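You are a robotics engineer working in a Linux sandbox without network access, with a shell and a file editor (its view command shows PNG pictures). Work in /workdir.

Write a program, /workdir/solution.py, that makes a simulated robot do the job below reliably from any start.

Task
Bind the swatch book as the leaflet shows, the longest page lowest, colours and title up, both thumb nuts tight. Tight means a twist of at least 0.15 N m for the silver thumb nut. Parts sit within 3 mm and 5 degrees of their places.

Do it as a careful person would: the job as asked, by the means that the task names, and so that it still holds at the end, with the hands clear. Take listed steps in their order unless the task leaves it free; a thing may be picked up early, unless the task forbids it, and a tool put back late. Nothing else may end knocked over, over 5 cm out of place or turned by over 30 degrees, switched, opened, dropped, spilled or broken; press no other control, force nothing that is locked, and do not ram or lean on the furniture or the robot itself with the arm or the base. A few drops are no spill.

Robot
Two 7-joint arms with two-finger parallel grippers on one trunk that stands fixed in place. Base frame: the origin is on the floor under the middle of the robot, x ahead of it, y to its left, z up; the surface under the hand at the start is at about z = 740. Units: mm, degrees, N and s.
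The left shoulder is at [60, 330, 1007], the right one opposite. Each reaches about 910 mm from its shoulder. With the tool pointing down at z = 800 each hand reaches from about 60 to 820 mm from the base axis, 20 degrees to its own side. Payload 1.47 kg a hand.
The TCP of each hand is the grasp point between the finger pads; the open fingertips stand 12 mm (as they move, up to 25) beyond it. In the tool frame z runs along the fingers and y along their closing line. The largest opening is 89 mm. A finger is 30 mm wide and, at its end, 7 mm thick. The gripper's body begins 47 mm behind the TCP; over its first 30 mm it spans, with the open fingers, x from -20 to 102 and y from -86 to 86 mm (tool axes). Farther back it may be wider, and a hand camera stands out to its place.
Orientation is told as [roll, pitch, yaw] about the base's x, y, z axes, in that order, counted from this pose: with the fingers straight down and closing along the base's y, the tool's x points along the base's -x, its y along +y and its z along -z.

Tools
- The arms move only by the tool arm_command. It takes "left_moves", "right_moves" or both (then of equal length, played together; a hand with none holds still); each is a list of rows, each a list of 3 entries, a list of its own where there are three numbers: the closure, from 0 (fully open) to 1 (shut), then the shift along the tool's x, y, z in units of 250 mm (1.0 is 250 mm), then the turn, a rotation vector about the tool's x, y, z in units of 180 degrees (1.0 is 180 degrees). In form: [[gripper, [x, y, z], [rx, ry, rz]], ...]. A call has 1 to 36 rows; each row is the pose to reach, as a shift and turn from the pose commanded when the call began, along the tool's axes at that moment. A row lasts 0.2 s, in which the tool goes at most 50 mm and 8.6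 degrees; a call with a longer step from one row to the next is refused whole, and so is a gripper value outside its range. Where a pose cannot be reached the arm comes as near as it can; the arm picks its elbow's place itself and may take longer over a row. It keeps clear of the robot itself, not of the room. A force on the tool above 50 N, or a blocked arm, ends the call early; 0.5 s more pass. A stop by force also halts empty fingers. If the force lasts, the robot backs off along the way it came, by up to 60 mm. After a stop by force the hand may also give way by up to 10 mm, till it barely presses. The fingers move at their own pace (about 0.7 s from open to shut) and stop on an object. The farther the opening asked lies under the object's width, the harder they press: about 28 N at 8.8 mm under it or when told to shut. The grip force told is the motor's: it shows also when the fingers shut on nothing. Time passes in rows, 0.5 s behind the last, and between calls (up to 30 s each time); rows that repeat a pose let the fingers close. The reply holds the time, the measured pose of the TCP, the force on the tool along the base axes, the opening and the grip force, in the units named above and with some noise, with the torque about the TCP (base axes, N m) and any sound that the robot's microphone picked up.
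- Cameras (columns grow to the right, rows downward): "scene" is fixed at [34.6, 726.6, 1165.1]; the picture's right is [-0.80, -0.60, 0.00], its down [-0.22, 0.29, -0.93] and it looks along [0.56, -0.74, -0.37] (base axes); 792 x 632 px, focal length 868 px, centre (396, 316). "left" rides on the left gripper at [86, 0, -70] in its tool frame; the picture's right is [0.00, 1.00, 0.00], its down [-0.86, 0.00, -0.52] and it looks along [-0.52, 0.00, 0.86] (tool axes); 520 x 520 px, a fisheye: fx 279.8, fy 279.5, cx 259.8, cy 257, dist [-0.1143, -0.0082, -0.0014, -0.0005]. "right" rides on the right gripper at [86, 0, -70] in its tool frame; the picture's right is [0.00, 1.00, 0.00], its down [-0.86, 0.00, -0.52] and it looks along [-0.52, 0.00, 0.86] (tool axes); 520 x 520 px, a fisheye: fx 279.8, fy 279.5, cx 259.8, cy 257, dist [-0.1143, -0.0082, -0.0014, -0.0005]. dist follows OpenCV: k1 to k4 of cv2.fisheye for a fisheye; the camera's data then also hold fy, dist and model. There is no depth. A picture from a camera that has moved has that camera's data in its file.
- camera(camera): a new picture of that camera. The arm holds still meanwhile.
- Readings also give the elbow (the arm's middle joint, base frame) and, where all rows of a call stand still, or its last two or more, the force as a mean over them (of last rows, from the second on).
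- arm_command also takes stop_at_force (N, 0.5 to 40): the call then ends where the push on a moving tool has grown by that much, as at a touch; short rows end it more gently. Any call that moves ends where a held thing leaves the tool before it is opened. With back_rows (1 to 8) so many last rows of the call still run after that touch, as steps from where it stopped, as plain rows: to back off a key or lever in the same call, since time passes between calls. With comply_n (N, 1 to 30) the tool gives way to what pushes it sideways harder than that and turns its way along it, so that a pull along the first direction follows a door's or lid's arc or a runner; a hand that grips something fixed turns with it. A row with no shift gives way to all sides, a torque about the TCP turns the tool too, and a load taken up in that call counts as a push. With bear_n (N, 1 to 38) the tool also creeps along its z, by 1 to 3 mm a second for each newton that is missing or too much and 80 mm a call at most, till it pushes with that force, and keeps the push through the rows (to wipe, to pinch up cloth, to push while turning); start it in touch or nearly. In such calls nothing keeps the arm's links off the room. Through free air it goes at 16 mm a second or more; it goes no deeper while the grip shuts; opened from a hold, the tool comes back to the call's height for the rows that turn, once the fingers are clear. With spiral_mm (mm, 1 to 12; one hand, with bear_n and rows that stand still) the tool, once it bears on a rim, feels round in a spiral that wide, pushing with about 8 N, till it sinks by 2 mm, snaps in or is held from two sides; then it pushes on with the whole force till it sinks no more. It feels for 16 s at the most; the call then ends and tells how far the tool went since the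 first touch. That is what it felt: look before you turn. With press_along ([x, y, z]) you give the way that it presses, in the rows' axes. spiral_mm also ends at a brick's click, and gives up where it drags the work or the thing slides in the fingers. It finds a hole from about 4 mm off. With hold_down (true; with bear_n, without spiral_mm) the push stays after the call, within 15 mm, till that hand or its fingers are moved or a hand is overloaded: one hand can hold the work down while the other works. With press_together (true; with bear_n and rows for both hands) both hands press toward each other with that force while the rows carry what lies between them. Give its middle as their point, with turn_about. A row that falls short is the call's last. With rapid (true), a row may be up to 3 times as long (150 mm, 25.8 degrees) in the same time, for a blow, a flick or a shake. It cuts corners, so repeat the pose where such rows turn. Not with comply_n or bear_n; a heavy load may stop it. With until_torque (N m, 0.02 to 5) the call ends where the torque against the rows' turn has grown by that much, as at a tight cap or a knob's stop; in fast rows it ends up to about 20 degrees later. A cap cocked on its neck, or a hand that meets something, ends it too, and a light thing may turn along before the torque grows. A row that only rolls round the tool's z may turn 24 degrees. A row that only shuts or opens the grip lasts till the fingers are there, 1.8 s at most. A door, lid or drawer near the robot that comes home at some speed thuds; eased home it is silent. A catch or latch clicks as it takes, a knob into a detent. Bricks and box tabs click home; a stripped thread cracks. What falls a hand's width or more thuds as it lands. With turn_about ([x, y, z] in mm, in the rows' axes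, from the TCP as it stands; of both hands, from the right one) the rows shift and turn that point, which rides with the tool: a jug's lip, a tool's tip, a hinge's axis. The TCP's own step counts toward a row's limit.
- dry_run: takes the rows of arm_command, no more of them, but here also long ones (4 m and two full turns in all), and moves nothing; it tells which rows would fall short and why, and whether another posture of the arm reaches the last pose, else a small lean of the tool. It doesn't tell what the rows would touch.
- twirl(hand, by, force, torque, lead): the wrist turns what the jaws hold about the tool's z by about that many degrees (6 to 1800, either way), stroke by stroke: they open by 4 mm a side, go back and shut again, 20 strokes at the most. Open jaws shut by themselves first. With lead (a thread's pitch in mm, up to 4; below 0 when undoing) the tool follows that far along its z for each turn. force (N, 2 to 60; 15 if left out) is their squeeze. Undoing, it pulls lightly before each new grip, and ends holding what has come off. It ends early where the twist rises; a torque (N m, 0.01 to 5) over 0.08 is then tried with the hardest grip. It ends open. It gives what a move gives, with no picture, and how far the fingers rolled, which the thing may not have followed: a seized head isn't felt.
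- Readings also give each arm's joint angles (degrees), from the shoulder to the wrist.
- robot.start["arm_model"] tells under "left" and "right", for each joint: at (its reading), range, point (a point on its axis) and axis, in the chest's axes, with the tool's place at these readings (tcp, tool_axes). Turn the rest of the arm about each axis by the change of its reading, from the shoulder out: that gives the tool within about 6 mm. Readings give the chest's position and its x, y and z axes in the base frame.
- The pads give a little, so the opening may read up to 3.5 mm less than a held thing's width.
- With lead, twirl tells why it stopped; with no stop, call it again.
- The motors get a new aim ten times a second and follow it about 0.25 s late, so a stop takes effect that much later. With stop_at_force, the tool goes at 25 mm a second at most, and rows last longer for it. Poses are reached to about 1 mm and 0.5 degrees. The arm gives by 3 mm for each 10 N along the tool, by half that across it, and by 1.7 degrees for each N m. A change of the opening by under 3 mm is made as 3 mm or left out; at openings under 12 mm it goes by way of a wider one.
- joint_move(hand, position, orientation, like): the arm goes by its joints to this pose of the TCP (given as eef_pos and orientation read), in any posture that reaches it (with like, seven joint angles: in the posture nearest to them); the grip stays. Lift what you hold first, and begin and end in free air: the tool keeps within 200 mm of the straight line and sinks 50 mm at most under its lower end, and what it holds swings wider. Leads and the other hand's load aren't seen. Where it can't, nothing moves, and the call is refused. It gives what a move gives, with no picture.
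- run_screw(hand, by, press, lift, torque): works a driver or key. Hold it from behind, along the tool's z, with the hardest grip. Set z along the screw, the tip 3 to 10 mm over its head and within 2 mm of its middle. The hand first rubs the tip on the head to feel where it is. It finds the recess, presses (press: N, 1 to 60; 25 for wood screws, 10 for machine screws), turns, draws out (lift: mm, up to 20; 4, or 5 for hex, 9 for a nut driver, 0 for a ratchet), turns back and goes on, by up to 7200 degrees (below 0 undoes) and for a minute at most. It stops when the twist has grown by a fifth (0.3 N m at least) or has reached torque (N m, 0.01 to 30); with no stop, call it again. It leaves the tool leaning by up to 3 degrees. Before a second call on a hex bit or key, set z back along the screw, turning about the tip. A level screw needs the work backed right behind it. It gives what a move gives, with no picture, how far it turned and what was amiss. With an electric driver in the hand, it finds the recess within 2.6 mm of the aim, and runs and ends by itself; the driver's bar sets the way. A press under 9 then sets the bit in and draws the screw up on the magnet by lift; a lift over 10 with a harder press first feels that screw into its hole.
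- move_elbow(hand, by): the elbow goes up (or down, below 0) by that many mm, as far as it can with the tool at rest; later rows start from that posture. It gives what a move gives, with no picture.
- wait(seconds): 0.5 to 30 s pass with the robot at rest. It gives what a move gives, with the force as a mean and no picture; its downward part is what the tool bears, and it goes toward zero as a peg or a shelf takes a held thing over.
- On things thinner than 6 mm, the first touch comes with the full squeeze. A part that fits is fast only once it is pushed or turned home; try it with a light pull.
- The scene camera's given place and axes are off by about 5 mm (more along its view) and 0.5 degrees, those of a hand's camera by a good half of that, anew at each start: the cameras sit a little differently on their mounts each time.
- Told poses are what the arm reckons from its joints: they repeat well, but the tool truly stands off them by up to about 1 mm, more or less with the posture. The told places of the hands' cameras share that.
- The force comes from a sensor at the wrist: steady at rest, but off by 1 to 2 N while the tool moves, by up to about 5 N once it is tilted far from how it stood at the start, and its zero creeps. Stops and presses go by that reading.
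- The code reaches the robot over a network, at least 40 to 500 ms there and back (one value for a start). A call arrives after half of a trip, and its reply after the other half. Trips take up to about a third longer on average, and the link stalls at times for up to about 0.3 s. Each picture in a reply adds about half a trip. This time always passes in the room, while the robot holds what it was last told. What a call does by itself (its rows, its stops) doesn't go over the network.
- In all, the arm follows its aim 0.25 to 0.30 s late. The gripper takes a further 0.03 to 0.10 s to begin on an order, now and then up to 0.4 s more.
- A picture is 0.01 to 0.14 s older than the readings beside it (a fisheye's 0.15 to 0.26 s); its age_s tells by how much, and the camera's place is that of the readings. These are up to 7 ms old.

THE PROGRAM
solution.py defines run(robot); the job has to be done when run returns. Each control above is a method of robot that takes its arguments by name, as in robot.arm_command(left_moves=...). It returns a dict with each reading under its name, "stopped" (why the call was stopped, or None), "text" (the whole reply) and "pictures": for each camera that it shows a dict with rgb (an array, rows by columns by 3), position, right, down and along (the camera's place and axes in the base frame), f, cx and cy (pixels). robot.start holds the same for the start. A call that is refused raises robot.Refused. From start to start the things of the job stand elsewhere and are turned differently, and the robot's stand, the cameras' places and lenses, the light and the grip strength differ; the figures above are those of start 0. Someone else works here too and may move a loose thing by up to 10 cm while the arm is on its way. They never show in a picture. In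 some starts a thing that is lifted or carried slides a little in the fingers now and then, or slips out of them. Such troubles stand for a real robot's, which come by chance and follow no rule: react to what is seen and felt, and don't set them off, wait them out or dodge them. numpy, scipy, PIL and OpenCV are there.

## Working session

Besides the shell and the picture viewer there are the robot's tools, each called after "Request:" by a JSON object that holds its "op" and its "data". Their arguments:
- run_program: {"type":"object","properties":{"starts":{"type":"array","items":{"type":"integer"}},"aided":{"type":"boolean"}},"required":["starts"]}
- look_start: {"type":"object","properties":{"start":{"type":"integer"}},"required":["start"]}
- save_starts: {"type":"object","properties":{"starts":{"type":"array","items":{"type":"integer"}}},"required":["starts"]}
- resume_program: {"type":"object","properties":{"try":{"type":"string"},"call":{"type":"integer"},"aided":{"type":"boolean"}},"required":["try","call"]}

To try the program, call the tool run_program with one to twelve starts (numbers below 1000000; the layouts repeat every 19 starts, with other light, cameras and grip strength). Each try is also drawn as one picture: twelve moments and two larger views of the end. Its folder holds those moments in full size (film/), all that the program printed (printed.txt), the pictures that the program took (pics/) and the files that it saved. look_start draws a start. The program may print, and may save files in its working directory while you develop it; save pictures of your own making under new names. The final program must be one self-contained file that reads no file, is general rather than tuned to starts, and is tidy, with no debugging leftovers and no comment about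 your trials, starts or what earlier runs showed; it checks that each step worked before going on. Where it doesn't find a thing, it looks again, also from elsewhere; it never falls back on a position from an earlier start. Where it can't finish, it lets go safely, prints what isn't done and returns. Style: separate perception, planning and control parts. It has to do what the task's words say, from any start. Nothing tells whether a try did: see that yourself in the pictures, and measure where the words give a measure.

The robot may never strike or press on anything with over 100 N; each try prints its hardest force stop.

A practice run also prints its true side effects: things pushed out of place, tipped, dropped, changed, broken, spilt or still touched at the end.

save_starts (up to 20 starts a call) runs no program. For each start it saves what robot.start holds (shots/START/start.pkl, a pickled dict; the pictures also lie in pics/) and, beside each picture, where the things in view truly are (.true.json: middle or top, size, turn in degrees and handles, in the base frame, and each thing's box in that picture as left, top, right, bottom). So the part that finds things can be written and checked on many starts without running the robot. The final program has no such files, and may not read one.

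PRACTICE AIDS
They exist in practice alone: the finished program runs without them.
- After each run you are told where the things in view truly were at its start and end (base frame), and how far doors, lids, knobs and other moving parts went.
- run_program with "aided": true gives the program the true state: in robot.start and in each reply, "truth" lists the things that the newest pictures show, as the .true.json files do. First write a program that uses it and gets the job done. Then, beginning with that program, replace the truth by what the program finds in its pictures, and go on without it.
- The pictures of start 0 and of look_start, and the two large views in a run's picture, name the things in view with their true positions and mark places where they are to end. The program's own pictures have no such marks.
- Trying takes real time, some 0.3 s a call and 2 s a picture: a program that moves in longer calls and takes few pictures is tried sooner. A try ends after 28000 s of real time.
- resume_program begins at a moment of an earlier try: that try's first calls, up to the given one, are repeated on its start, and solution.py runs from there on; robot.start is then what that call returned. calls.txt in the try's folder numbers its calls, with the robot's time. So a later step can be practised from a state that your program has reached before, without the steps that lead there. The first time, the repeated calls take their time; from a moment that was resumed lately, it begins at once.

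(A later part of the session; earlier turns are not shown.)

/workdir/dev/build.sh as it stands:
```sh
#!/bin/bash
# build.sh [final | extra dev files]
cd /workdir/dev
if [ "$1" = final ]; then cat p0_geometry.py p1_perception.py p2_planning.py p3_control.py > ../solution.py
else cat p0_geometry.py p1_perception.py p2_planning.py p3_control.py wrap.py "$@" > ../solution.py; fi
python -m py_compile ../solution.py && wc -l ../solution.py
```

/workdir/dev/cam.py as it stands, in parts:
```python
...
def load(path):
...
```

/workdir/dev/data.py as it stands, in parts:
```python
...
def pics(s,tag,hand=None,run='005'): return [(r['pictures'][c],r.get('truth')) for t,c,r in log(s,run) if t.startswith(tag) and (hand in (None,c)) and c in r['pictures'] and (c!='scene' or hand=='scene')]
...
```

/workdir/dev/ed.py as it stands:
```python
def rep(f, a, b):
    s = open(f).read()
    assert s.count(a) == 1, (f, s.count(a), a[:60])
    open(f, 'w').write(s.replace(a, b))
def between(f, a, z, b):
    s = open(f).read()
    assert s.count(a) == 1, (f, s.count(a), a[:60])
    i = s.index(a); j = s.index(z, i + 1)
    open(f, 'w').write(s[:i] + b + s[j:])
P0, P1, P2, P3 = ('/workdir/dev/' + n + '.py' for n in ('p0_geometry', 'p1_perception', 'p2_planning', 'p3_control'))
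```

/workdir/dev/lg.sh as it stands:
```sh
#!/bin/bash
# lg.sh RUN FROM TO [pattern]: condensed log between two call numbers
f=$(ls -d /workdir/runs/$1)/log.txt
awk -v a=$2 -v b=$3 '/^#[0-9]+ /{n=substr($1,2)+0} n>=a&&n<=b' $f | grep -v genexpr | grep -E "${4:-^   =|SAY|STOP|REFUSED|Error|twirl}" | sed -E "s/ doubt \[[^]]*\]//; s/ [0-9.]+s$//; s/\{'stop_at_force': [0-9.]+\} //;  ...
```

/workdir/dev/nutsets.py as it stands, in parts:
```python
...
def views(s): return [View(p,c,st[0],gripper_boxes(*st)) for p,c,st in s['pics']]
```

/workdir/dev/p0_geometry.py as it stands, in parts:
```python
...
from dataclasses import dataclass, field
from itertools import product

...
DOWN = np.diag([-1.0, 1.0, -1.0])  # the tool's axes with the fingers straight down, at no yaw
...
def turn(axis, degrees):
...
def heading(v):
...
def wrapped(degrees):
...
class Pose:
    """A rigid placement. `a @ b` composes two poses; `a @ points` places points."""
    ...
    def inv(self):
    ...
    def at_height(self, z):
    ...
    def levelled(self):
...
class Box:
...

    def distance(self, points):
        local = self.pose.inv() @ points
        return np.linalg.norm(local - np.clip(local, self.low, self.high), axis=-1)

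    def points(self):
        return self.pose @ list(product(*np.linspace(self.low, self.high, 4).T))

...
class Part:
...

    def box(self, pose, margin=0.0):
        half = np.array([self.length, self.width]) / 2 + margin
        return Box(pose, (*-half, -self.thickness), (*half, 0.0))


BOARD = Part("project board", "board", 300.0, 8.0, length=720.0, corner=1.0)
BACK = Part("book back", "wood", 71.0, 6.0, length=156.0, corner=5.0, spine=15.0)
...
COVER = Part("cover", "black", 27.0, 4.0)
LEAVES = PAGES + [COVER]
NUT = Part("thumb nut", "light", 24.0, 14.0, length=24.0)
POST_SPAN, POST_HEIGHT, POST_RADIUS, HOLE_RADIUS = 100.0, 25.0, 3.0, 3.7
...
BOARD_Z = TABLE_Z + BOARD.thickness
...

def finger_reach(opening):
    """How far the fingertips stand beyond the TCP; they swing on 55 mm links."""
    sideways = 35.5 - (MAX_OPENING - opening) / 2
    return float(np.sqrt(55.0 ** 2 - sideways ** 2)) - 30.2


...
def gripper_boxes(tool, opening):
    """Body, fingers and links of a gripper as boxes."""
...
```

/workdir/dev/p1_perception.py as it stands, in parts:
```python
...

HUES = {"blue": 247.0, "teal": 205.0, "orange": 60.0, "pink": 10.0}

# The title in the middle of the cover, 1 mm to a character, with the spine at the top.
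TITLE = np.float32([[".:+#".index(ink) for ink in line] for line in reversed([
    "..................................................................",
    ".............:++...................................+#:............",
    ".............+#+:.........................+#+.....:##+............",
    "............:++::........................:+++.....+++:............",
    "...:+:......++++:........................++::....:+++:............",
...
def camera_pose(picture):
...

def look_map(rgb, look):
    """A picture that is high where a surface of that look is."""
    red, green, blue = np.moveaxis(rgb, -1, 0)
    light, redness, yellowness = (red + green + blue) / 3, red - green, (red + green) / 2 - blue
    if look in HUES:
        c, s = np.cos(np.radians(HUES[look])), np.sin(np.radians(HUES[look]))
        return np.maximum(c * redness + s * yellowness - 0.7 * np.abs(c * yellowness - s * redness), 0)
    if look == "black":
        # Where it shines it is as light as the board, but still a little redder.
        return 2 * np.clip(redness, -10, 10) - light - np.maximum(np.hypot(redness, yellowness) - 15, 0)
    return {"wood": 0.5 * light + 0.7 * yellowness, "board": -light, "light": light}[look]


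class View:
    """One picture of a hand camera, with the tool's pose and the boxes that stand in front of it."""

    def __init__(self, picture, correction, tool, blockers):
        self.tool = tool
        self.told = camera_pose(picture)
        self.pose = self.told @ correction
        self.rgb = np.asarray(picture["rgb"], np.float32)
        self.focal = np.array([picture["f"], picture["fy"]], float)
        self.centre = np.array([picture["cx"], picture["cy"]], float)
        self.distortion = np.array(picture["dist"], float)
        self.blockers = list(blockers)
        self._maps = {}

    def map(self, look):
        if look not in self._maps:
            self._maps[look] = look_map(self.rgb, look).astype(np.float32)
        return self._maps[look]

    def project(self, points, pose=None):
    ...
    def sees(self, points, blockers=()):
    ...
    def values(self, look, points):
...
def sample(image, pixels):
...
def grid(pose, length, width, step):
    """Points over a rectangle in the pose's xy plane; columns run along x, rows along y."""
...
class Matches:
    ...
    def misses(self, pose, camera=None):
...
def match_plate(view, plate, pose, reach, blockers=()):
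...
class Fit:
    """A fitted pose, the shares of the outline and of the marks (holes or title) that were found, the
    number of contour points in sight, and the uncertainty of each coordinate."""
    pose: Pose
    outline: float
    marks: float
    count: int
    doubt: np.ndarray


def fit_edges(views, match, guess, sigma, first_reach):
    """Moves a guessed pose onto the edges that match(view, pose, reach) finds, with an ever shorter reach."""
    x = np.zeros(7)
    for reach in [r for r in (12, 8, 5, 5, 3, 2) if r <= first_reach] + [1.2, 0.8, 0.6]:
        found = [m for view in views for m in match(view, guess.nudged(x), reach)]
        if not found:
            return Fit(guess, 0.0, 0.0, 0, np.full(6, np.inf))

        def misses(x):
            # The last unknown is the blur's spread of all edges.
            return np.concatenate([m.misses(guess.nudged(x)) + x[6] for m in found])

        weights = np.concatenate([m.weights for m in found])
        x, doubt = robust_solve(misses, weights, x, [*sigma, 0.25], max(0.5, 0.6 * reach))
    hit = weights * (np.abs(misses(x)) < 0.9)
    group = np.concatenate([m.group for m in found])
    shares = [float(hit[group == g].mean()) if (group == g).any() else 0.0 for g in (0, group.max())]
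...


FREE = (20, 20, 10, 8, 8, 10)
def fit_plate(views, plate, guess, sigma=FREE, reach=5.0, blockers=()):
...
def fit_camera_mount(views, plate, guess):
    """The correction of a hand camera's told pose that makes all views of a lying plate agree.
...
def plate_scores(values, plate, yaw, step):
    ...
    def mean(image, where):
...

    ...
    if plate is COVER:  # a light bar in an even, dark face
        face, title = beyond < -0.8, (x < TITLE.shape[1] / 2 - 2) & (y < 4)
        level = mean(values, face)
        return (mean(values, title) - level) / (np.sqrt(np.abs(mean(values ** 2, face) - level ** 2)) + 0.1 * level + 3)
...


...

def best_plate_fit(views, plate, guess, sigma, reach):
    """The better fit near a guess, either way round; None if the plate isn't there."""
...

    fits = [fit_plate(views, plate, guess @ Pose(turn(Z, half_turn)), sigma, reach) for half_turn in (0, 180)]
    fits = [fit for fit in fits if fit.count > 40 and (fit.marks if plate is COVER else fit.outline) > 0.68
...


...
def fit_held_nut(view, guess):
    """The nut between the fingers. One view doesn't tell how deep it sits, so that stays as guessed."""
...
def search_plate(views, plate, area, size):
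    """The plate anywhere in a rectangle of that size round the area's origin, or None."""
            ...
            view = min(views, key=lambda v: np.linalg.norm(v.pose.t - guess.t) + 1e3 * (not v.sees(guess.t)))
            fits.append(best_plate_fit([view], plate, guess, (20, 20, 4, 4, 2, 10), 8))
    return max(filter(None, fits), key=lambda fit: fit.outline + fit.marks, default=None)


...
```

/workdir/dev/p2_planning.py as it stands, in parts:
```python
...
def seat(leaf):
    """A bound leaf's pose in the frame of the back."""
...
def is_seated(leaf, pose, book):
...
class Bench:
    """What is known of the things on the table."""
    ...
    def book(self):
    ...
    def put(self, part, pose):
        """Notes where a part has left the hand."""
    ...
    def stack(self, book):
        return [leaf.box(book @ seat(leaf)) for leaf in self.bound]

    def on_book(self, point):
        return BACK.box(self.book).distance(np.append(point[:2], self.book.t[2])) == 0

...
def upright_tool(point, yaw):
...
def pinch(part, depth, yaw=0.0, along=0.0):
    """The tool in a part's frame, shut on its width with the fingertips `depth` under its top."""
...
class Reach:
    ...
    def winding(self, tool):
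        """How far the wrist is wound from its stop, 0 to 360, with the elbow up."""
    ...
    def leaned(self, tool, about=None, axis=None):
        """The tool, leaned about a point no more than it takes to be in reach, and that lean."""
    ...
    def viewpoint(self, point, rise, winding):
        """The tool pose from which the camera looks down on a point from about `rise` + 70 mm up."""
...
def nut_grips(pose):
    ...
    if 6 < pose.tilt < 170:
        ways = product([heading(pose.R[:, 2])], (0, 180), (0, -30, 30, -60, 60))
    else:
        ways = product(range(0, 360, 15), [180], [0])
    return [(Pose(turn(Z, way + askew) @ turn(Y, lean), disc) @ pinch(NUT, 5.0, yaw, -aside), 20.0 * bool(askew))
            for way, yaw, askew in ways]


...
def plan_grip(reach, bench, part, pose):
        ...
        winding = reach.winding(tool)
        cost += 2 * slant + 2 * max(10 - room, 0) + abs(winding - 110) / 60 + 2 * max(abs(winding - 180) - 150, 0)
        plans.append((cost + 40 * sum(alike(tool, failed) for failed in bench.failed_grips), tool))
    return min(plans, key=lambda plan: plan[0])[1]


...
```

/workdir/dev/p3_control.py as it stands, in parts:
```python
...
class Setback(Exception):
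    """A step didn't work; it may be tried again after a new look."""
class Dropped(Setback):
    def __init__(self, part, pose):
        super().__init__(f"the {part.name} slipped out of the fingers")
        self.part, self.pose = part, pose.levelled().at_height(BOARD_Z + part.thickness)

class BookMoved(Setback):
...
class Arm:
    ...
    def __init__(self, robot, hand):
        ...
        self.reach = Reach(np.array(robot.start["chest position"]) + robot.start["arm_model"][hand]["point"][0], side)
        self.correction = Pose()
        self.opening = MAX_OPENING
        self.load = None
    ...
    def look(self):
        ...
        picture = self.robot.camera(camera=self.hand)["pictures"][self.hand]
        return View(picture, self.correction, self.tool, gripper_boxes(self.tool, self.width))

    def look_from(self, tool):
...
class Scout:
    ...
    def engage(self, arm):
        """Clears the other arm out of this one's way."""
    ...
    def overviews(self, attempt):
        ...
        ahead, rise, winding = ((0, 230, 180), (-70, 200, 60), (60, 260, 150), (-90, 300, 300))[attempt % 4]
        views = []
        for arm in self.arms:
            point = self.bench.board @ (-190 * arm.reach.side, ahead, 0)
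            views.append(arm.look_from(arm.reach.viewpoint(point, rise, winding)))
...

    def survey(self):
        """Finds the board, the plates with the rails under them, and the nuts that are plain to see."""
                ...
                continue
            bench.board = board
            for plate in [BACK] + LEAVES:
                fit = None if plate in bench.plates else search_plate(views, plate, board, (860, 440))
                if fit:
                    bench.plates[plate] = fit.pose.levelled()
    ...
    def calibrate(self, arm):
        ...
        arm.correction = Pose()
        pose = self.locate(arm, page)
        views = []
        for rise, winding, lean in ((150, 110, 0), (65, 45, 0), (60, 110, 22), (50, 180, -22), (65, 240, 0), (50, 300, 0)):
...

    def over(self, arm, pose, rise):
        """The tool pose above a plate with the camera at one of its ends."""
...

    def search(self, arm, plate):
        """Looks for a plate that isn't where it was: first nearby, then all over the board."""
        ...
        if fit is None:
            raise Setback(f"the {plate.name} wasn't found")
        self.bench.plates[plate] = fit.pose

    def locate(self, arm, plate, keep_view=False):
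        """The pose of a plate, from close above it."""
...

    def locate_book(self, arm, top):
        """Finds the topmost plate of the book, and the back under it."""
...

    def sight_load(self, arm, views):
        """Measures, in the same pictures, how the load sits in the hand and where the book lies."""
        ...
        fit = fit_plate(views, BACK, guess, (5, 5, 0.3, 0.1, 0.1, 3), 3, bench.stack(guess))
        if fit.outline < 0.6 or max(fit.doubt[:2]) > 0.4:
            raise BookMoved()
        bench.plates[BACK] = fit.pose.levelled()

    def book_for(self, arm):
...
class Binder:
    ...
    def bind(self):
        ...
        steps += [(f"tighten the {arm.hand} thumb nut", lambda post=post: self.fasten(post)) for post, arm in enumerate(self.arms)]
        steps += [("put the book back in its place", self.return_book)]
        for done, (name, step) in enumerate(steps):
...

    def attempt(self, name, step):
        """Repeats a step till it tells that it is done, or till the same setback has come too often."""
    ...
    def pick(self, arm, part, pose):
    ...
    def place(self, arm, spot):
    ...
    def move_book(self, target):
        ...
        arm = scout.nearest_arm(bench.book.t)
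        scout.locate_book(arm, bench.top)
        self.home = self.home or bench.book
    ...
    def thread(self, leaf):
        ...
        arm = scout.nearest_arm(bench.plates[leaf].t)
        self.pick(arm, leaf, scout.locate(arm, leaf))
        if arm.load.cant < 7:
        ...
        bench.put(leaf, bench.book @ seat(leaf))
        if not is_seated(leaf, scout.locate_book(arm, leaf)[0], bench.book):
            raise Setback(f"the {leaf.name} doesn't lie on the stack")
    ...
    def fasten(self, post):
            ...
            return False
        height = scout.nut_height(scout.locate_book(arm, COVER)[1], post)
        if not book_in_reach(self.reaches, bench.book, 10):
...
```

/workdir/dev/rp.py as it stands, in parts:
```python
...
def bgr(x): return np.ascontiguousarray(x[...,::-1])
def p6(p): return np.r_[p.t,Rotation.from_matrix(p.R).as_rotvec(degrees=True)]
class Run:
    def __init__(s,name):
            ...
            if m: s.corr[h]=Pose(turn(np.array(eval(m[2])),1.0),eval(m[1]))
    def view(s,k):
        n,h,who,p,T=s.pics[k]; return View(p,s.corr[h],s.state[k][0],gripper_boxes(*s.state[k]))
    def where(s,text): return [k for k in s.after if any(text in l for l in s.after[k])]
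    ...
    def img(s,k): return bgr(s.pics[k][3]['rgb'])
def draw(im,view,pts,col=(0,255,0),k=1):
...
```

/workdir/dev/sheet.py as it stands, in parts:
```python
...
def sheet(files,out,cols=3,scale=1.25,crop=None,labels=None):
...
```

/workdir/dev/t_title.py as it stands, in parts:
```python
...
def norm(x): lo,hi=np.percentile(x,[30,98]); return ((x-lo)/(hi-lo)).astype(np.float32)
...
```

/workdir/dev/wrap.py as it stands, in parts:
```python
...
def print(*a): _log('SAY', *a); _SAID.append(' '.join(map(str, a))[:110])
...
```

```bash
cd /workdir/dev && cat > camstats.py <<'E'
from rp import *
import json
boards={}
for d in sorted(glob.glob('/workdir/runs/01[3-7]_start*')):
    l=[l for l in open(d+'/log.txt') if 'search_board' in l][0]; m=re.search(r'(\[.*?\]) yaw (\S+)',l); boards[int(d.split('start')[1])%19]=Pose(turn(Z,float(m[2])),eval(m[1]))
rows=[]
for s in range(500,600):
    st=pickle.load(open(f'/workdir/shots/{s}/start.pkl','rb'))
    for h in ('left','right'):
        tool=Pose(Rotation.from_euler('xyz',st[h+'_orientation'],degrees=True).as_matrix()@DOWN,st[h+'_eef_pos'])
        p=st['pictures'][h]; v=View.__new__(View); v.pose=camera_pose(p); v.rgb=np.float32(p['rgb']); v.focal=np.array([p['f'],p['fy']]); v.centre=np.array([p['cx'],p['cy']]); v.distortion=np.array(p['dist']); v.blockers=gripper_boxes(tool,88)
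        pts=grid(boards[s%19],700,280,3.); see=v.sees(pts); px=v.project(pts)[see].round().astype(int)
        c=v.rgb[px[:,1],px[:,0]]+1; g=v.rgb.mean(-1)
        noise=np.median(np.abs(g-cv2.GaussianBlur(g,None,1.5))[px[:,1],px[:,0]])*1.48
        mag=lambda s_:np.hypot(*np.gradient(cv2.GaussianBlur(g,None,s_)))[250:460,90:430]
        a,b=mag(0.3),mag(2.0); sharp=np.percentile(a,99.5)/np.percentile(b,99.5)
        rows.append((f'{s}{h[0]}',np.median(c[:,0]/c[:,1]),np.median(c[:,2]/c[:,1]),np.median(c.mean(1)),noise,sharp,(v.rgb.max(-1)>250).mean()))
M=np.array([r[1:] for r in rows],float)
for j,n in enumerate(('r/g','b/g','light','noise','sharp','clip')):
    o=np.argsort(M[:,j]); print(n,f'{np.median(M[:,j]):.2f}',' '.join(f'{rows[i][0]}:{M[i,j]:.2f}' for i in list(o[:5])+list(o[-5:])))
E
python camstats.py
```

```text
r/g 1.00 527l:0.91 511r:0.91 551r:0.92 578r:0.92 571l:0.92 561r:1.07 584r:1.07 519l:1.08 590l:1.08 569r:1.09
b/g 1.09 569r:0.99 563r:0.99 519l:1.00 590l:1.01 529l:1.02 515r:1.17 515l:1.17 518l:1.17 581r:1.18 551r:1.18
light 131.67 556r:92.33 525l:106.67 532r:108.00 588l:108.00 507l:108.33 576r:171.00 527r:174.00 595r:175.33 555r:175.67 510r:176.33
noise 2.41 580r:1.38 556r:1.41 504r:1.52 545r:1.56 567r:1.56 553r:4.09 595l:4.17 576l:4.69 548r:5.80 510r:6.00
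sharp 2.27 553r:1.58 567r:1.75 504r:1.79 597r:1.80 585l:1.82 515l:2.76 588r:2.76 520l:2.85 529r:2.87 591l:2.87
clip 0.03 506r:0.00 509r:0.00 516r:0.00 545r:0.00 545l:0.00 561l:0.21 527l:0.21 576l:0.21 560l:0.25 589l:0.29
```

```bash
cd /workdir/dev && cat > a.py <<'E'
from ed import *
rep(P1,'''HUES = {"blue": 247.0, "teal": 205.0, "orange": 60.0, "pink": 10.0}
''','''HUES = {"blue": 247.0, "teal": 205.0, "orange": 60.0, "pink": 10.0}
BOARD_GREY = np.float32([0.972, 0.972, 1.056])
''')
rep(P1,'''    def __init__(self, picture, correction, tool, blockers):
''','''    def __init__(self, picture, correction, gains, tool, blockers):
''')
rep(P1,'''        self.rgb = np.asarray(picture["rgb"], np.float32)
''','''        self.rgb = np.asarray(picture["rgb"], np.float32) * gains
''')
rep(P1,'''    def map(self, look):
''','''    def balance(self, board):
        """Takes out the colour cast, so that the board shows its own grey; returns the gains that did so."""
        points = grid(board, BOARD.length - 20, BOARD.width - 20, 6.0)
        colours = np.abs(sample(self.rgb, self.project(points))[self.sees(points)]) + 1
        gains = BOARD_GREY / np.median(colours / colours.mean(-1, keepdims=True), axis=0)
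        self.rgb, self._maps = self.rgb * gains, {}
        return gains

    def map(self, look):
''')
rep(P3,'''        self.correction = Pose()
        self.opening''','''        self.correction, self.gains = Pose(), np.ones(3, np.float32)
        self.opening''')
rep(P3,'View(picture, self.correction, self.tool,','View(picture, self.correction, self.gains, self.tool,')
rep(P3,'''            bench.board = board
''','''            bench.board = board
            for arm, view in zip(self.arms, views):
                arm.gains *= view.balance(board)
''')
rep(P0,'''    def distance(self, points):
        local = self.pose.inv() @ points
        return np.linalg.norm(local - np.clip(local, self.low, self.high), axis=-1)
''','''    def distance(self, points):
        """How far points are from the box; for those inside it, below 0, how far they are from its top."""
        local = self.pose.inv() @ points
        outside = np.linalg.norm(local - np.clip(local, self.low, self.high), axis=-1)
        return np.where(outside > 0, outside, local[..., 2] - self.high[2])
''')
rep(P0,'''    def box(self, pose, margin=0.0):
        half = np.array([self.length, self.width]) / 2 + margin
        return Box(pose, (*-half, -self.thickness), (*half, 0.0))
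''','''    def box(self, pose, margin=0.0, below=0.0):
        half = np.array([self.length, self.width]) / 2 + margin
        return Box(pose, (*-half, -self.thickness - below), (*half, 0.0))
''')
rep(P2,'[leaf.box(book @ seat(leaf)) for leaf in self.bound]','[leaf.box(book @ seat(leaf), below=seat(leaf).t[2]) for leaf in self.bound]')
rep(P2,'self.book.t[2])) == 0','self.book.t[2])) <= 0')
rep(P2,'''        ways = product([heading(pose.R[:, 2])], (0, 180), (0, -30, 30, -60, 60))
    else:
        ways = product(range(0, 360, 15), [180], [0])
    return [(Pose(turn(Z, way + askew) @ turn(Y, lean), disc) @ pinch(NUT, 5.0, yaw, -aside), 20.0 * bool(askew))
            for way, yaw, askew in ways]
''','''        ways = product([heading(pose.R[:, 2])], (0, 180), (0, -30, 30, -60, 60))
    else:
        ways = product(range(0, 360, 15), [180], [0])
    return [(Pose(turn(Z, way + askew) @ turn(Y, lean), disc) @ pinch(NUT, 5.0, yaw, along - aside), 25.0 * (bool(askew) + bool(along)))
            for (way, yaw, askew), along in product(ways, [0] if lean else (0, -9, 9))]
''')
rep(P2,'''        cost += 2 * slant + 2 * max(10 - room, 0) + abs(winding - 110) / 60 + 2 * max(abs(winding - 180) - 150, 0)
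''','''        cost += 2 * slant + 2 * max(10 - room, 0) + 5 * max(-room, 0)
        cost += abs(winding - 110) / 60 + 2 * max(abs(winding - 180) - 150, 0)
''')
between(P3,'    def locate_book(self, arm, top):','    def sight_load(','''    def fit_book(self, arm, view, guess, leaves=()):
        """Notes where a view shows the back, near a guess and under the bound and other leaves; returns whether it does."""
        guess = guess.levelled().at_height(BOARD_Z + BACK.thickness)
        fit = fit_plate([view], BACK, guess, (5, 5, 1.5, 0.3, 0.3, 3), 3, self.bench.stack(guess) + list(leaves))
        if not is_sure(fit):
            return False
        self.bench.put(BACK, fit.pose.levelled())
        self.book_heights.setdefault(arm, fit.pose.t[2])
        return True

    def locate_book(self, arm):
        """Finds the book, by its topmost plate unless it is where it was; returns the view of it."""
        bench, top = self.bench, self.bench.top
        view = self.look_over(arm, top)
        if top is BACK or not self.fit_book(arm, view, bench.book):
            pose, view = self.locate(arm, top, view)
            if not self.fit_book(arm, view, pose if top is BACK else pose @ seat(top).inv()):
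                raise Setback("the back of the book can't be made out")
        return view

    def sees_seated(self, arm, leaf):
        pose, view = self.locate(arm, leaf)
        return self.fit_book(arm, view, pose @ seat(leaf).inv(), [leaf.box(pose)]) and is_seated(leaf, pose, self.bench.book)

''')
between(P3,'    def locate(self, arm, plate, keep_view=False):','    def fit_book(','''    def locate(self, arm, plate, view=None):
        """The pose of a plate, and the view from close above that shows it."""
        for _ in range(4):
            guess, view = self.bench.plates[plate], view or self.look_over(arm, plate)
            fit = best_plate_fit([view], plate, guess, FREE, 8)
            self.bench.plates[plate] = fit.pose if fit else self.search(arm, plate)
            if fit and np.linalg.norm(fit.pose.t - guess.t) < 20:
                return fit.pose, view
            view = None
        raise Setback(f"the {plate.name} can't be made out")

''')
rep(P3,'''            raise Setback(f"the {plate.name} wasn't found")
        self.bench.plates[plate] = fit.pose
''','''            raise Setback(f"the {plate.name} wasn't found")
        return fit.pose
''')
between(P3,'    def over(self, arm, pose, rise):','    def search(','''    def look_over(self, arm, plate):
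        """A view from above the place where a plate is thought to be, with the camera at one of its ends."""
        pose, reach = self.bench.plates[plate], arm.reach
        tools = [upright_tool(pose.t + 60 * Z, pose.yaw + half_turn) for half_turn in (0, 180)]
        tool = min(tools, key=lambda tool: abs(reach.winding(tool) - 140))
        return self.engage(arm).look_from(reach.leaned(tool, pose.t)[0])

''')
rep(P3,'pose = self.locate(arm, page)\n','pose, _ = self.locate(arm, page)\n')
rep(P3,'self.pick(arm, leaf, scout.locate(arm, leaf))','self.pick(arm, leaf, scout.locate(arm, leaf)[0])')
rep(P3,'if not is_seated(leaf, scout.locate_book(arm, leaf)[0], bench.book):','if not scout.sees_seated(arm, leaf):')
s=open(P3).read().replace('scout.locate_book(arm, bench.top)','scout.locate_book(arm)').replace('scout.locate_book(arm, COVER)[1]','scout.locate_book(arm)'); open(P3,'w').write(s)
rep(P3,'''        if fit.outline < 0.6 or max(fit.doubt[:2]) > 0.4:
            raise BookMoved()
        bench.plates[BACK] = fit.pose.levelled()
''','''        if not is_sure(fit, 0.6):
            raise BookMoved()
        bench.put(BACK, fit.pose.levelled())
''')
rep(P3,'if not is_sure(fit):','if not is_sure(fit, share):')
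rep(P3,'def fit_book(self, arm, view, guess, leaves=()):','def fit_book(self, arm, view, guess, leaves=(), share=0.6):')
rep(P3,'not self.fit_book(arm, view, bench.book):','not self.fit_book(arm, view, bench.book, share=0.8):')
rep(P1,'''def fit_edges(views''','''def is_sure(fit, share):
    """Whether a fit found that share of the outline, on enough sides to fix its place."""
    return fit.outline > share and max(fit.doubt[:2]) < 0.4


def fit_edges(views''')
rep(P1,'''        face, title = beyond < -0.8, (x < TITLE.shape[1] / 2 - 2) & (y < 4)
''','''        face = (beyond < -0.8) & (np.abs(x - POST_SPAN / 2) > NUT.width / 2)
        title = (x < TITLE.shape[1] / 2 - 2) & (y < 4)
''')
between(P3,'''        steps += [("put the book back''','    def attempt(','''        undone = [name for name, _ in dropwhile(lambda step: self.attempt(*step), steps)]
        for name, step in (("put the book back in its place", self.return_book), ("clear the hands", self.clear_hands)):
            if not self.attempt(name, step):
                undone.append(name)
        print("Not done: " + "; ".join(undone) if undone else "The swatch book is bound.")

''')
rep(P0,'from itertools import product','from itertools import dropwhile, product')
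rep('rp.py','return View(p,s.corr[h],s.state[k][0]','return View(p,s.corr[h],s.gains[h],s.state[k][0]')
rep('rp.py','''    def view(s,k):''','''        s.gains={'left':np.ones(3,np.float32),'right':np.ones(3,np.float32)}
        if s.where('search_board'):
            s.board=s.pose(s.where('search_board')[0],'search_board'); s.gains={s.pics[k][1]:s.view(k).balance(s.board) for k in (0,1)}
    def view(s,k):''')
E
python a.py && ./build.sh; grep -h "fit_plate<locate_book" ../runs/01[3-7]*/log.txt | sed -E 's/.* out (\S+) .*doubt \[([^,]+), ([^,]+),.*/\1 \2 \3/' | python -c "
import sys,numpy as np
a=np.loadtxt(sys.stdin); print(len(a),np.percentile(a[:,0],[0,.3,1,5,25,50]),np.percentile(a[:,1:].max(1),[50,95,99,99.7,100]))"; grep -B2 -m1 "fell short" ../runs/017_start128/log.txt | sed -E 's/, / /g; s/ F \[[^]]*\]//' | cut -c1-200; W=140 ./lg.sh 017_start128 491 524 'cover \['
```

```text
1772 ../solution.py
742 [0.59   0.61   0.62   0.6705 0.8    0.96  ] [0.18    0.27    0.2859  0.29777 0.35   ]
#523 t987.6/2457 l 9 move<travel<look_from<overviews<search<locate pos [579.7 273.4 974.2] rpy [4.4 3.0 159.8] w 88.7 J [25 9 -23 105 9 64 -21]   
#524 t988.4/2459 l 3 move<travel<look_from<overviews<search<locate pos [579.5 273.2 974.1] rpy [4.7 3.2 159.9] w 88.7 J [25 9 -23 106 10 64 -21]   
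SAY To tighten the right thumb nut: the left arm fell short
   = search_plate<search cover [640.9 210.2 762.9] yaw -178.5 tilt 5.6 out 0.49 marks 0.69 n 248
```

```bash
cd /workdir/dev && sed -n '/    def look_over/,/    def book_for/p' p3_control.py; awk '/^#[0-9]+ /{n=substr($1,2)+0} n>=519&&n<=524' ../runs/017_start128/log.txt | grep "^#" | sed -E 's/, / /g; s/ F \[[^]]*\]//; s/ t[0-9.\/]+//' | cut -c1-170; W=150 ./lg.sh 017_start128 491 524 'cover'
```

```text
    def look_over(self, arm, plate):
        """A view from above the place where a plate is thought to be, with the camera at one of its ends."""
        pose, reach = self.bench.plates[plate], arm.reach
        tools = [upright_tool(pose.t + 60 * Z, pose.yaw + half_turn) for half_turn in (0, 180)]
        tool = min(tools, key=lambda tool: abs(reach.winding(tool) - 140))
        return self.engage(arm).look_from(reach.leaned(tool, pose.t)[0])

    def search(self, arm, plate):
        """Looks for a plate that isn't where it was: first nearby, then all over the board."""
        last = self.bench.plates[plate]
        fit = search_plate([arm.look_from(arm.reach.viewpoint(last.t, 190, 150))], plate, last.levelled(), (420, 420))
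        for attempt in range(4):
            fit = fit or search_plate(self.overviews(attempt), plate, self.bench.board, (900, 500))
        if fit is None:
            raise Setback(f"the {plate.name} wasn't found")
        return fit.pose

    def locate(self, arm, plate, view=None):
        """The pose of a plate, and the view from close above that shows it."""
        for _ in range(4):
            guess, view = self.bench.plates[plate], view or self.look_over(arm, plate)
            fit = best_plate_fit([view], plate, guess, FREE, 8)
            self.bench.plates[plate] = fit.pose if fit else self.search(arm, plate)
            if fit and np.linalg.norm(fit.pose.t - guess.t) < 20:
                return fit.pose, view
            view = None
        raise Setback(f"the {plate.name} can't be made out")

    def fit_book(self, arm, view, guess, leaves=(), share=0.6):
        """Notes where a view shows the back, near a guess and under the bound and other leaves; returns whether it does."""
        guess = guess.levelled().at_height(BOARD_Z + BACK.thickness)
        fit = fit_plate([view], BACK, guess, (5, 5, 1.5, 0.3, 0.3, 3), 3, self.bench.stack(guess) + list(leaves))
        if not is_sure(fit, share):
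            return False
        self.bench.put(BACK, fit.pose.levelled())
        self.book_heights.setdefault(arm, fit.pose.t[2])
        return True

    def locate_book(self, arm):
        """Finds the book, by its topmost plate unless it is where it was; returns the view of it."""
        bench, top = self.bench, self.bench.top
        view = self.look_over(arm, top)
        if top is BACK or not self.fit_book(arm, view, bench.book, share=0.8):
            pose, view = self.locate(arm, top, view)
            if not self.fit_book(arm, view, pose if top is BACK else pose @ seat(top).inv()):
                raise Setback("the back of the book can't be made out")
        return view

    def sees_seated(self, arm, leaf):
        pose, view = self.locate(arm, leaf)
        return self.fit_book(arm, view, pose @ seat(leaf).inv(), [leaf.box(pose)]) and is_seated(leaf, pose, self.bench.book)

    def sight_load(self, arm, views):
        """Measures, in the same pictures, how the load sits in the hand and where the book lies."""
        bench, load = self.bench, arm.load
        load.held = self.fit_load(views[-1], load)
        for view in views:
            view.blockers.append(load.part.box(view.tool @ load.held, 2.0))
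        guess = self.book_for(arm)
        fit = fit_plate(views, BACK, guess, (5, 5, 0.3, 0.1, 0.1, 3), 3, bench.stack(guess))
        if not is_sure(fit, 0.6):
            raise BookMoved()
        bench.put(BACK, fit.pose.levelled())

    def book_for(self, arm):
#519 PIC 100 right look<look_from<locate<locate_book<fasten<f2
#520 r 10 move<travel<look_from<search<locate<locate_book pos [607.3 193.0 949.7] rpy [8.3 14.7 -106.2] w 88.7 J [49 52 -12 48 11 63 -33]   
#521 r 1 look<look_from<search<locate<locate_book<fasten pos [607.4 193.6 950.5] rpy [8.4 14.8 -106.2] w 88.7 J [49 52 -12 48 11 63 -33]   
#522 PIC 101 right look<look_from<search<locate<locate_book<fasten
#523 l 9 move<travel<look_from<overviews<search<locate pos [579.7 273.4 974.2] rpy [4.4 3.0 159.8] w 88.7 J [25 9 -23 105 9 64 -21]   
#524 l 3 move<travel<look_from<overviews<search<locate pos [579.5 273.2 974.1] rpy [4.7 3.2 159.9] w 88.7 J [25 9 -23 106 10 64 -21]   
   = search_plate<search cover None
SAY To tighten the right thumb nut: the cover wasn't found
#492 t932 l 20 move<park<withdraw<recover pos [490.3 500.3 958.4] rpy [-0.1 0.1 131.5] w 88.7 F [0.2 0.0 -0.4] J [22 -1 -44 119 0 61 -69]
#493 t936 r 20 move<park<withdraw<recover pos [489.1 -489.4 961.6] rpy [-0.2 -0.3 -138.7] w 88.7 F [0.0 0.1 -0.4] J [23 -2 -42 119 -1 62 -60]
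#494 t937 r 1 move<park<withdraw<recover pos [491.0 -499.5 956.8] rpy [-0.2 -0.2 -131.5] w 88.7 F [0.3 0.0 -0.5] J [22 0 -43 119 0 61 -69]
#495 t939 l joint_move straighten<recover pos [510.0 229.5 966.9] rpy [0.2 0.1 137.6] w 88.7 F [0.1 0.0 -0.2] J [36 -1 -23 118 0 62 -29]
#496 t941 r joint_move straighten<recover pos [509.7 -229.5 967.2] rpy [0.1 -0.2 -137.5] w 88.7 F [-0.1 -0.3 0.1] J [36 -1 -23 118 0 63 -29]
   = best_plate_fit<locate cover None
   = search_plate<search cover None
   = search_plate<search cover None
   = search_plate<search cover [640.9 210.2 762.9] yaw -178.5 tilt 5.6 out 0.49 marks 0.69 n 248
   = best_plate_fit<locate cover None
   = search_plate<search cover None
```

```bash
cd /workdir/dev && cat > a.py <<'E'
from ed import *
between(P3,'    def fit_book(','    def sight_load(','''    def fit_book(self, arm, view, guess, leaves=()):
        """Notes where a view shows the back, near a guess and under the bound and other leaves; returns whether it does."""
        fit = fit_plate([view], BACK, lying(BACK, guess), (5, 5, 1.5, 0.3, 0.3, 3), 3, [*self.bench.stack(lying(BACK, guess)), *leaves])
        if fit.sure:
            self.bench.put(BACK, fit.pose.levelled())
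            self.book_heights.setdefault(arm, fit.pose.t[2])
        return fit.sure

    def locate_book(self, arm):
        """Finds the book by its topmost plate, or by its back if something lies on that plate; returns the view of it."""
        bench, top = self.bench, self.bench.top
        view = self.look_over(arm, top)
        if top is BACK or best_plate_fit([view], top, bench.plates[top]) or not self.fit_book(arm, view, bench.book):
            pose, view = self.locate(arm, top, view)
            bench.put(BACK, lying(BACK, pose if top is BACK else pose @ seat(top).inv()))
            self.fit_book(arm, view, bench.book)
        return view

    def sees_seated(self, arm, leaf):
        pose, view = self.locate(arm, leaf)
        self.fit_book(arm, view, pose @ seat(leaf).inv(), [leaf.box(pose)])
        return is_seated(leaf, pose, self.bench.book)

''')
rep(P3,'if not is_sure(fit, 0.6):','if not fit.sure:')
rep(P3,'best_plate_fit([view], plate, guess, FREE, 8)','best_plate_fit([view], plate, guess)')
rep(P3,'pose.levelled().at_height(BOARD_Z + part.thickness)','lying(part, pose)')
between(P1,'def is_sure(','def fit_edges(','')
rep(P1,'''    doubt: np.ndarray

''','''    doubt: np.ndarray

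    @property
    def sure(self):
        """Whether enough of the outline was found, and on enough sides to fix the place."""
        return self.outline > 0.55 and max(self.doubt[:2]) < 0.4

''')
rep(P1,'def best_plate_fit(views, plate, guess, sigma, reach):','def best_plate_fit(views, plate, guess, sigma=FREE):')
rep(P1,'Pose(turn(Z, half_turn)), sigma, reach)','Pose(turn(Z, half_turn)), sigma, 8)')
rep(P1,'(20, 20, 4, 4, 2, 10), 8))','(20, 20, 4, 4, 2, 10)))')
rep(P0,'''def finger_reach(opening):''','''def lying(part, pose):
    """The pose of a part that lies flat on the board there."""
    return pose.levelled().at_height(BOARD_Z + part.thickness)


def finger_reach(opening):''')
between(P3,'''        views = []
        for arm in self.arms:
            point = self.bench.board''','    def survey(','''        views = {}
        for arm in sorted(self.arms, key=lambda arm: arm.reach.side * arm.tool.t[1]):  # first the one that is in the way
            point = self.bench.board @ (-190 * arm.reach.side, ahead, 0)
            views[arm] = arm.look_from(arm.reach.viewpoint(point, rise, winding))
        return [views[arm] for arm in self.arms]

''')
E
python a.py && ./build.sh; cat > stat.py <<'E'
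import re,glob,sys,numpy as np
pat=sys.argv[1]; D={}
for f in glob.glob(f'/workdir/runs/{pat}/log.txt'):
    s=f.split('start')[1].split('/')[0]
    for l in open(f):
        m=re.match(r'   = (\w+<\w+) ([a-z ]*?) ?\[.* out (\S+) marks (\S+) n (\d+) doubt \[([^,]+), ([^,]+),',l)
        if m: D.setdefault(m[1]+' '+re.sub(r'\w+ page','page',m[2]),[]).append((float(m[3]),float(m[4]),max(float(m[6]),float(m[7])),s))
        m=re.match(r'   = fit_camera_mount.* (\S+) \S+s$',l)
        if m: D.setdefault('mount',[]).append((float(m[1]),1,0,s))
for k,v in sorted(D.items()):
    if 'examine' in k or 'settled' in k or '<search' in k: continue
    j=1 if ('cover' in k or 'held' in k) else 0
    print(k,len(v),'med',np.median([x[j] for x in v]),' '.join(f'{x[j]}@{x[3]}' for x in sorted(v,key=lambda x:x[j])[:4]),'doubt',max(x[2] for x in v))
E
mv stat.py fitstat.py; python fitstat.py '01[3-7]_*'
```

```text
1776 ../solution.py
best_plate_fit<locate book back 121 med 0.99 0.98@74 0.98@88 0.98@71 0.98@105 doubt 0.17
best_plate_fit<locate cover 440 med 1.0 0.83@125 0.92@50 0.92@123 0.92@123 doubt 0.34
best_plate_fit<locate page 608 med 1.0 0.94@129 0.95@99 0.96@64 0.96@41 doubt 0.18
fit_held_nut<fit_load  278 med 1.0 0.9@51 0.95@54 1.0@115 1.0@115 doubt 0.13
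fit_nut<nut_fit_near  1374 med 0.81 0.04@126 0.06@131 0.07@132 0.08@131 doubt 3.41
fit_nut<nut_height  879 med 0.31 0.07@69 0.08@50 0.08@49 0.09@83 doubt 0.49
fit_plate<fit_load cover 56 med 1.0 1.0@115 1.0@74 1.0@117 1.0@96 doubt 0.16
fit_plate<fit_load page 230 med 1.0 0.92@95 0.92@126 0.92@114 0.93@119 doubt 0.13
fit_plate<locate_book book back 742 med 0.96 0.59@137 0.6@137 0.61@128 0.61@132 doubt 0.35
fit_plate<sight_load book back 379 med 0.98 0.05@131 0.26@126 0.45@132 0.48@133 doubt 5.0
mount 116 med 0.995 0.9@125 0.96@126 0.97@74 0.97@51 doubt 0
search_plate<survey book back 58 med 1.0 1.0@115 1.0@74 1.0@117 1.0@96 doubt 1.61
search_plate<survey cover 58 med 1.0 1.0@115 1.0@74 1.0@117 1.0@96 doubt 0.94
search_plate<survey page 232 med 1.0 0.89@42 0.93@40 0.95@96 0.97@74 doubt 1.74
```

```bash
cd /workdir/dev && grep -h "fit_plate<sight_load" ../runs/01[3-6]*/log.txt | sed -E 's/.* out (\S+) .*/\1/' | sort -n | head -12 | tr '\n' ' '; cat > b.py <<'E'
from rp import *
ims=[]
for name,text in (('017_start137','fit_plate<locate_book'),('017_start132','fit_plate<locate_book')):
    r=Run(name); val=lambda k:float(re.search(r'out (\S+)',[l for l in r.after[k] if text in l][0])[1])
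    k=min(r.where(text),key=val); v=r.view(k); pose=r.pose(k,text); b=Bench(bound=list(LEAVES))
    f=fit_plate([v],BACK,pose,(5,5,1.5,.3,.3,3),3,b.stack(pose)); m=match_plate(v,BACK,f.pose,0.6,b.stack(pose))[0]
    im=cv2.resize(r.img(k),None,fx=2,fy=2,interpolation=cv2.INTER_CUBIC); ok=(m.weights>.7)&(np.abs(m.misses(f.pose))<.9)
    draw(im,v,f.pose@m.points[ok],(0,255,0),2); draw(im,v,f.pose@m.points[~ok],(0,0,255),2)
    ims.append(cv2.getRectSubPix(im,(360,560),tuple(map(float,v.project(f.pose.t)*2-(0,30))))); print(f.outline)
for n in ('126','134'):
    r=Run('017_start'+n); k=r.where('best_plate_fit<locate cover None')[0]
    last=r.pose([j for j in r.where('fit_plate<locate_book')+r.where('fit_plate<sight_load') if j<k][-1],'book back')
    f=search_plate([r.view(k+1)],COVER,last,(420,420)); print(n,'search',f and (p6(f.pose),f.outline,f.marks))
    f=fit_plate([r.view(k)],BACK,last,(5,5,1.5,.3,.3,3),3,b.stack(last)); print('direct',f.outline,f.doubt[:2])
r=Run('017_start129'); k=r.where('best_plate_fit<locate book back None')[0]; v=r.view(k); print(r.gains,best_plate_fit([v],BACK,Pose(turn(Z,-88),(467,12,754))) is not None,np.percentile(v.values('orange',grid(Pose(turn(Z,-88),(467,12,754)),146,61,3.)),[50,90]))
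ims.append(cv2.resize(bgr(v.rgb.clip(0,255).astype(np.uint8))[40:414,140:380],(360,560)))
sheet(ims,"/workdir/v/a.png",3,1)
E
python b.py
```

```text
0.66 0.67 0.67 0.69 0.72 0.72 0.72 0.72 0.74 0.74 0.75 0.75 0.6023698118875096
0.6080288084400673
126 search None
direct 0.6736111111111112 [0.17 0.14]
134 search (array([634.94, 126.53, 768.18,  -1.6 ,  -2.21, -82.4 ]), 0.7225675707062086, 1.0)
direct 0.3038671027289496 [4.99 0.5 ]
{'left': array([0.85, 1.02, 1.17], dtype=float32), 'right': array([1.  , 0.99, 1.01], dtype=float32)} True [49.97 55.15]
```

View /workdir/v/a.png

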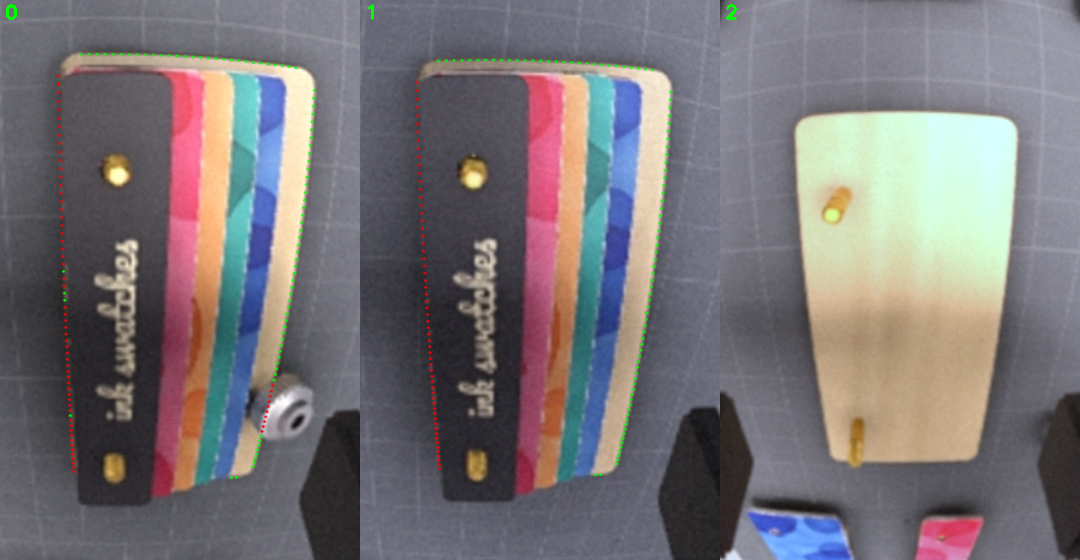

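```bash
cd /workdir/dev && cat > a.py <<'E'
from ed import *
rep(P1,'''        self.rgb = np.asarray(picture["rgb"], np.float32) * gains
''','''        self.rgb = balanced(np.asarray(picture["rgb"], np.float32), gains)
''')
rep(P1,'self.rgb, self._maps = self.rgb * gains, {}','self.rgb, self._maps = balanced(self.rgb, gains), {}')
rep(P1,'''def look_map(''','''def balanced(rgb, gains):
    """A picture with gains on its colours; they fade towards the highlights, which may be clipped."""
    return rgb * (gains + (1 - gains) * (rgb / 255) ** 4)


def look_map(''')
rep(P2,'leaf.box(book @ seat(leaf), below=seat(leaf).t[2])','leaf.box(book @ seat(leaf), 1.0, seat(leaf).t[2])')
E
python a.py && ./build.sh; cat > b.py <<'E'
from rp import *
out=[]
for d in sorted(glob.glob('/workdir/runs/016*'))+glob.glob('/workdir/runs/01?_start42')+glob.glob('/workdir/runs/01?_start64'):
    r=Run(d.split('/')[-1])
    for k in r.where('fit_plate<sight_load'):
        l=r.after[k][0]; part=([p for p in LEAVES if p.name in l]+[NUT])[0]; bound=LEAVES if part is NUT else LEAVES[:LEAVES.index(part)]
        book=r.pose(k,'sight_load'); res=[]
        for new in (0,1):
            g=r.gains
            if not new: r.gains={h:np.ones(3,np.float32) for h in g}
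            vs=[r.view(k-1),r.view(k)]; r.gains=g
            lp=r.pose(k,'fit_load'); lf=fit_held_nut(vs[1],lp) if part is NUT else fit_plate(vs[1:],part,lp,FREE,8)
            held=vs[1].tool.inv()@lf.pose
            for v in vs: v.blockers.append(part.box(v.tool@held,2.0))
            f=fit_plate(vs,BACK,book,(5,5,.3,.1,.1,3),3,Bench(bound=bound).stack(book) if new else [q.box(book@seat(q)) for q in bound])
            res.append(np.r_[(book.inv()@f.pose).t[:2],wrapped(f.pose.yaw-book.yaw),(book.inv()@lf.pose).t[:2],f.outline,max(f.doubt[:2])])
        out.append(np.r_[res[1][:5]-res[0][:5],res[0][5],res[1][5:]])
out=np.array(out); print(len(out),vs[0].rgb.dtype); print(np.percentile(out,[0,2,50,98,100],axis=0))
E
python b.py
```

```text
1781 ../solution.py
100 float32
[[-0.14 -0.29 -0.14 -0.13 -0.07  0.68  0.65  0.09]
 [-0.12 -0.28 -0.11 -0.09 -0.05  0.72  0.76  0.09]
 [-0.   -0.   -0.    0.   -0.    0.96  0.98  0.14]
 [ 0.03  0.07  0.02  0.13  0.06  1.    1.    0.21]
 [ 0.1   0.17  0.03  0.19  0.08  1.    1.    0.21]]
```

```bash
cd /workdir/dev && sed -i 's/self.outline > 0.55 and/self.outline > 0.6 and/' p1_perception.py && ./build.sh && mkdir -p bak3 && cp p?_*.py bak3/
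```

```text
1781 ../solution.py
```

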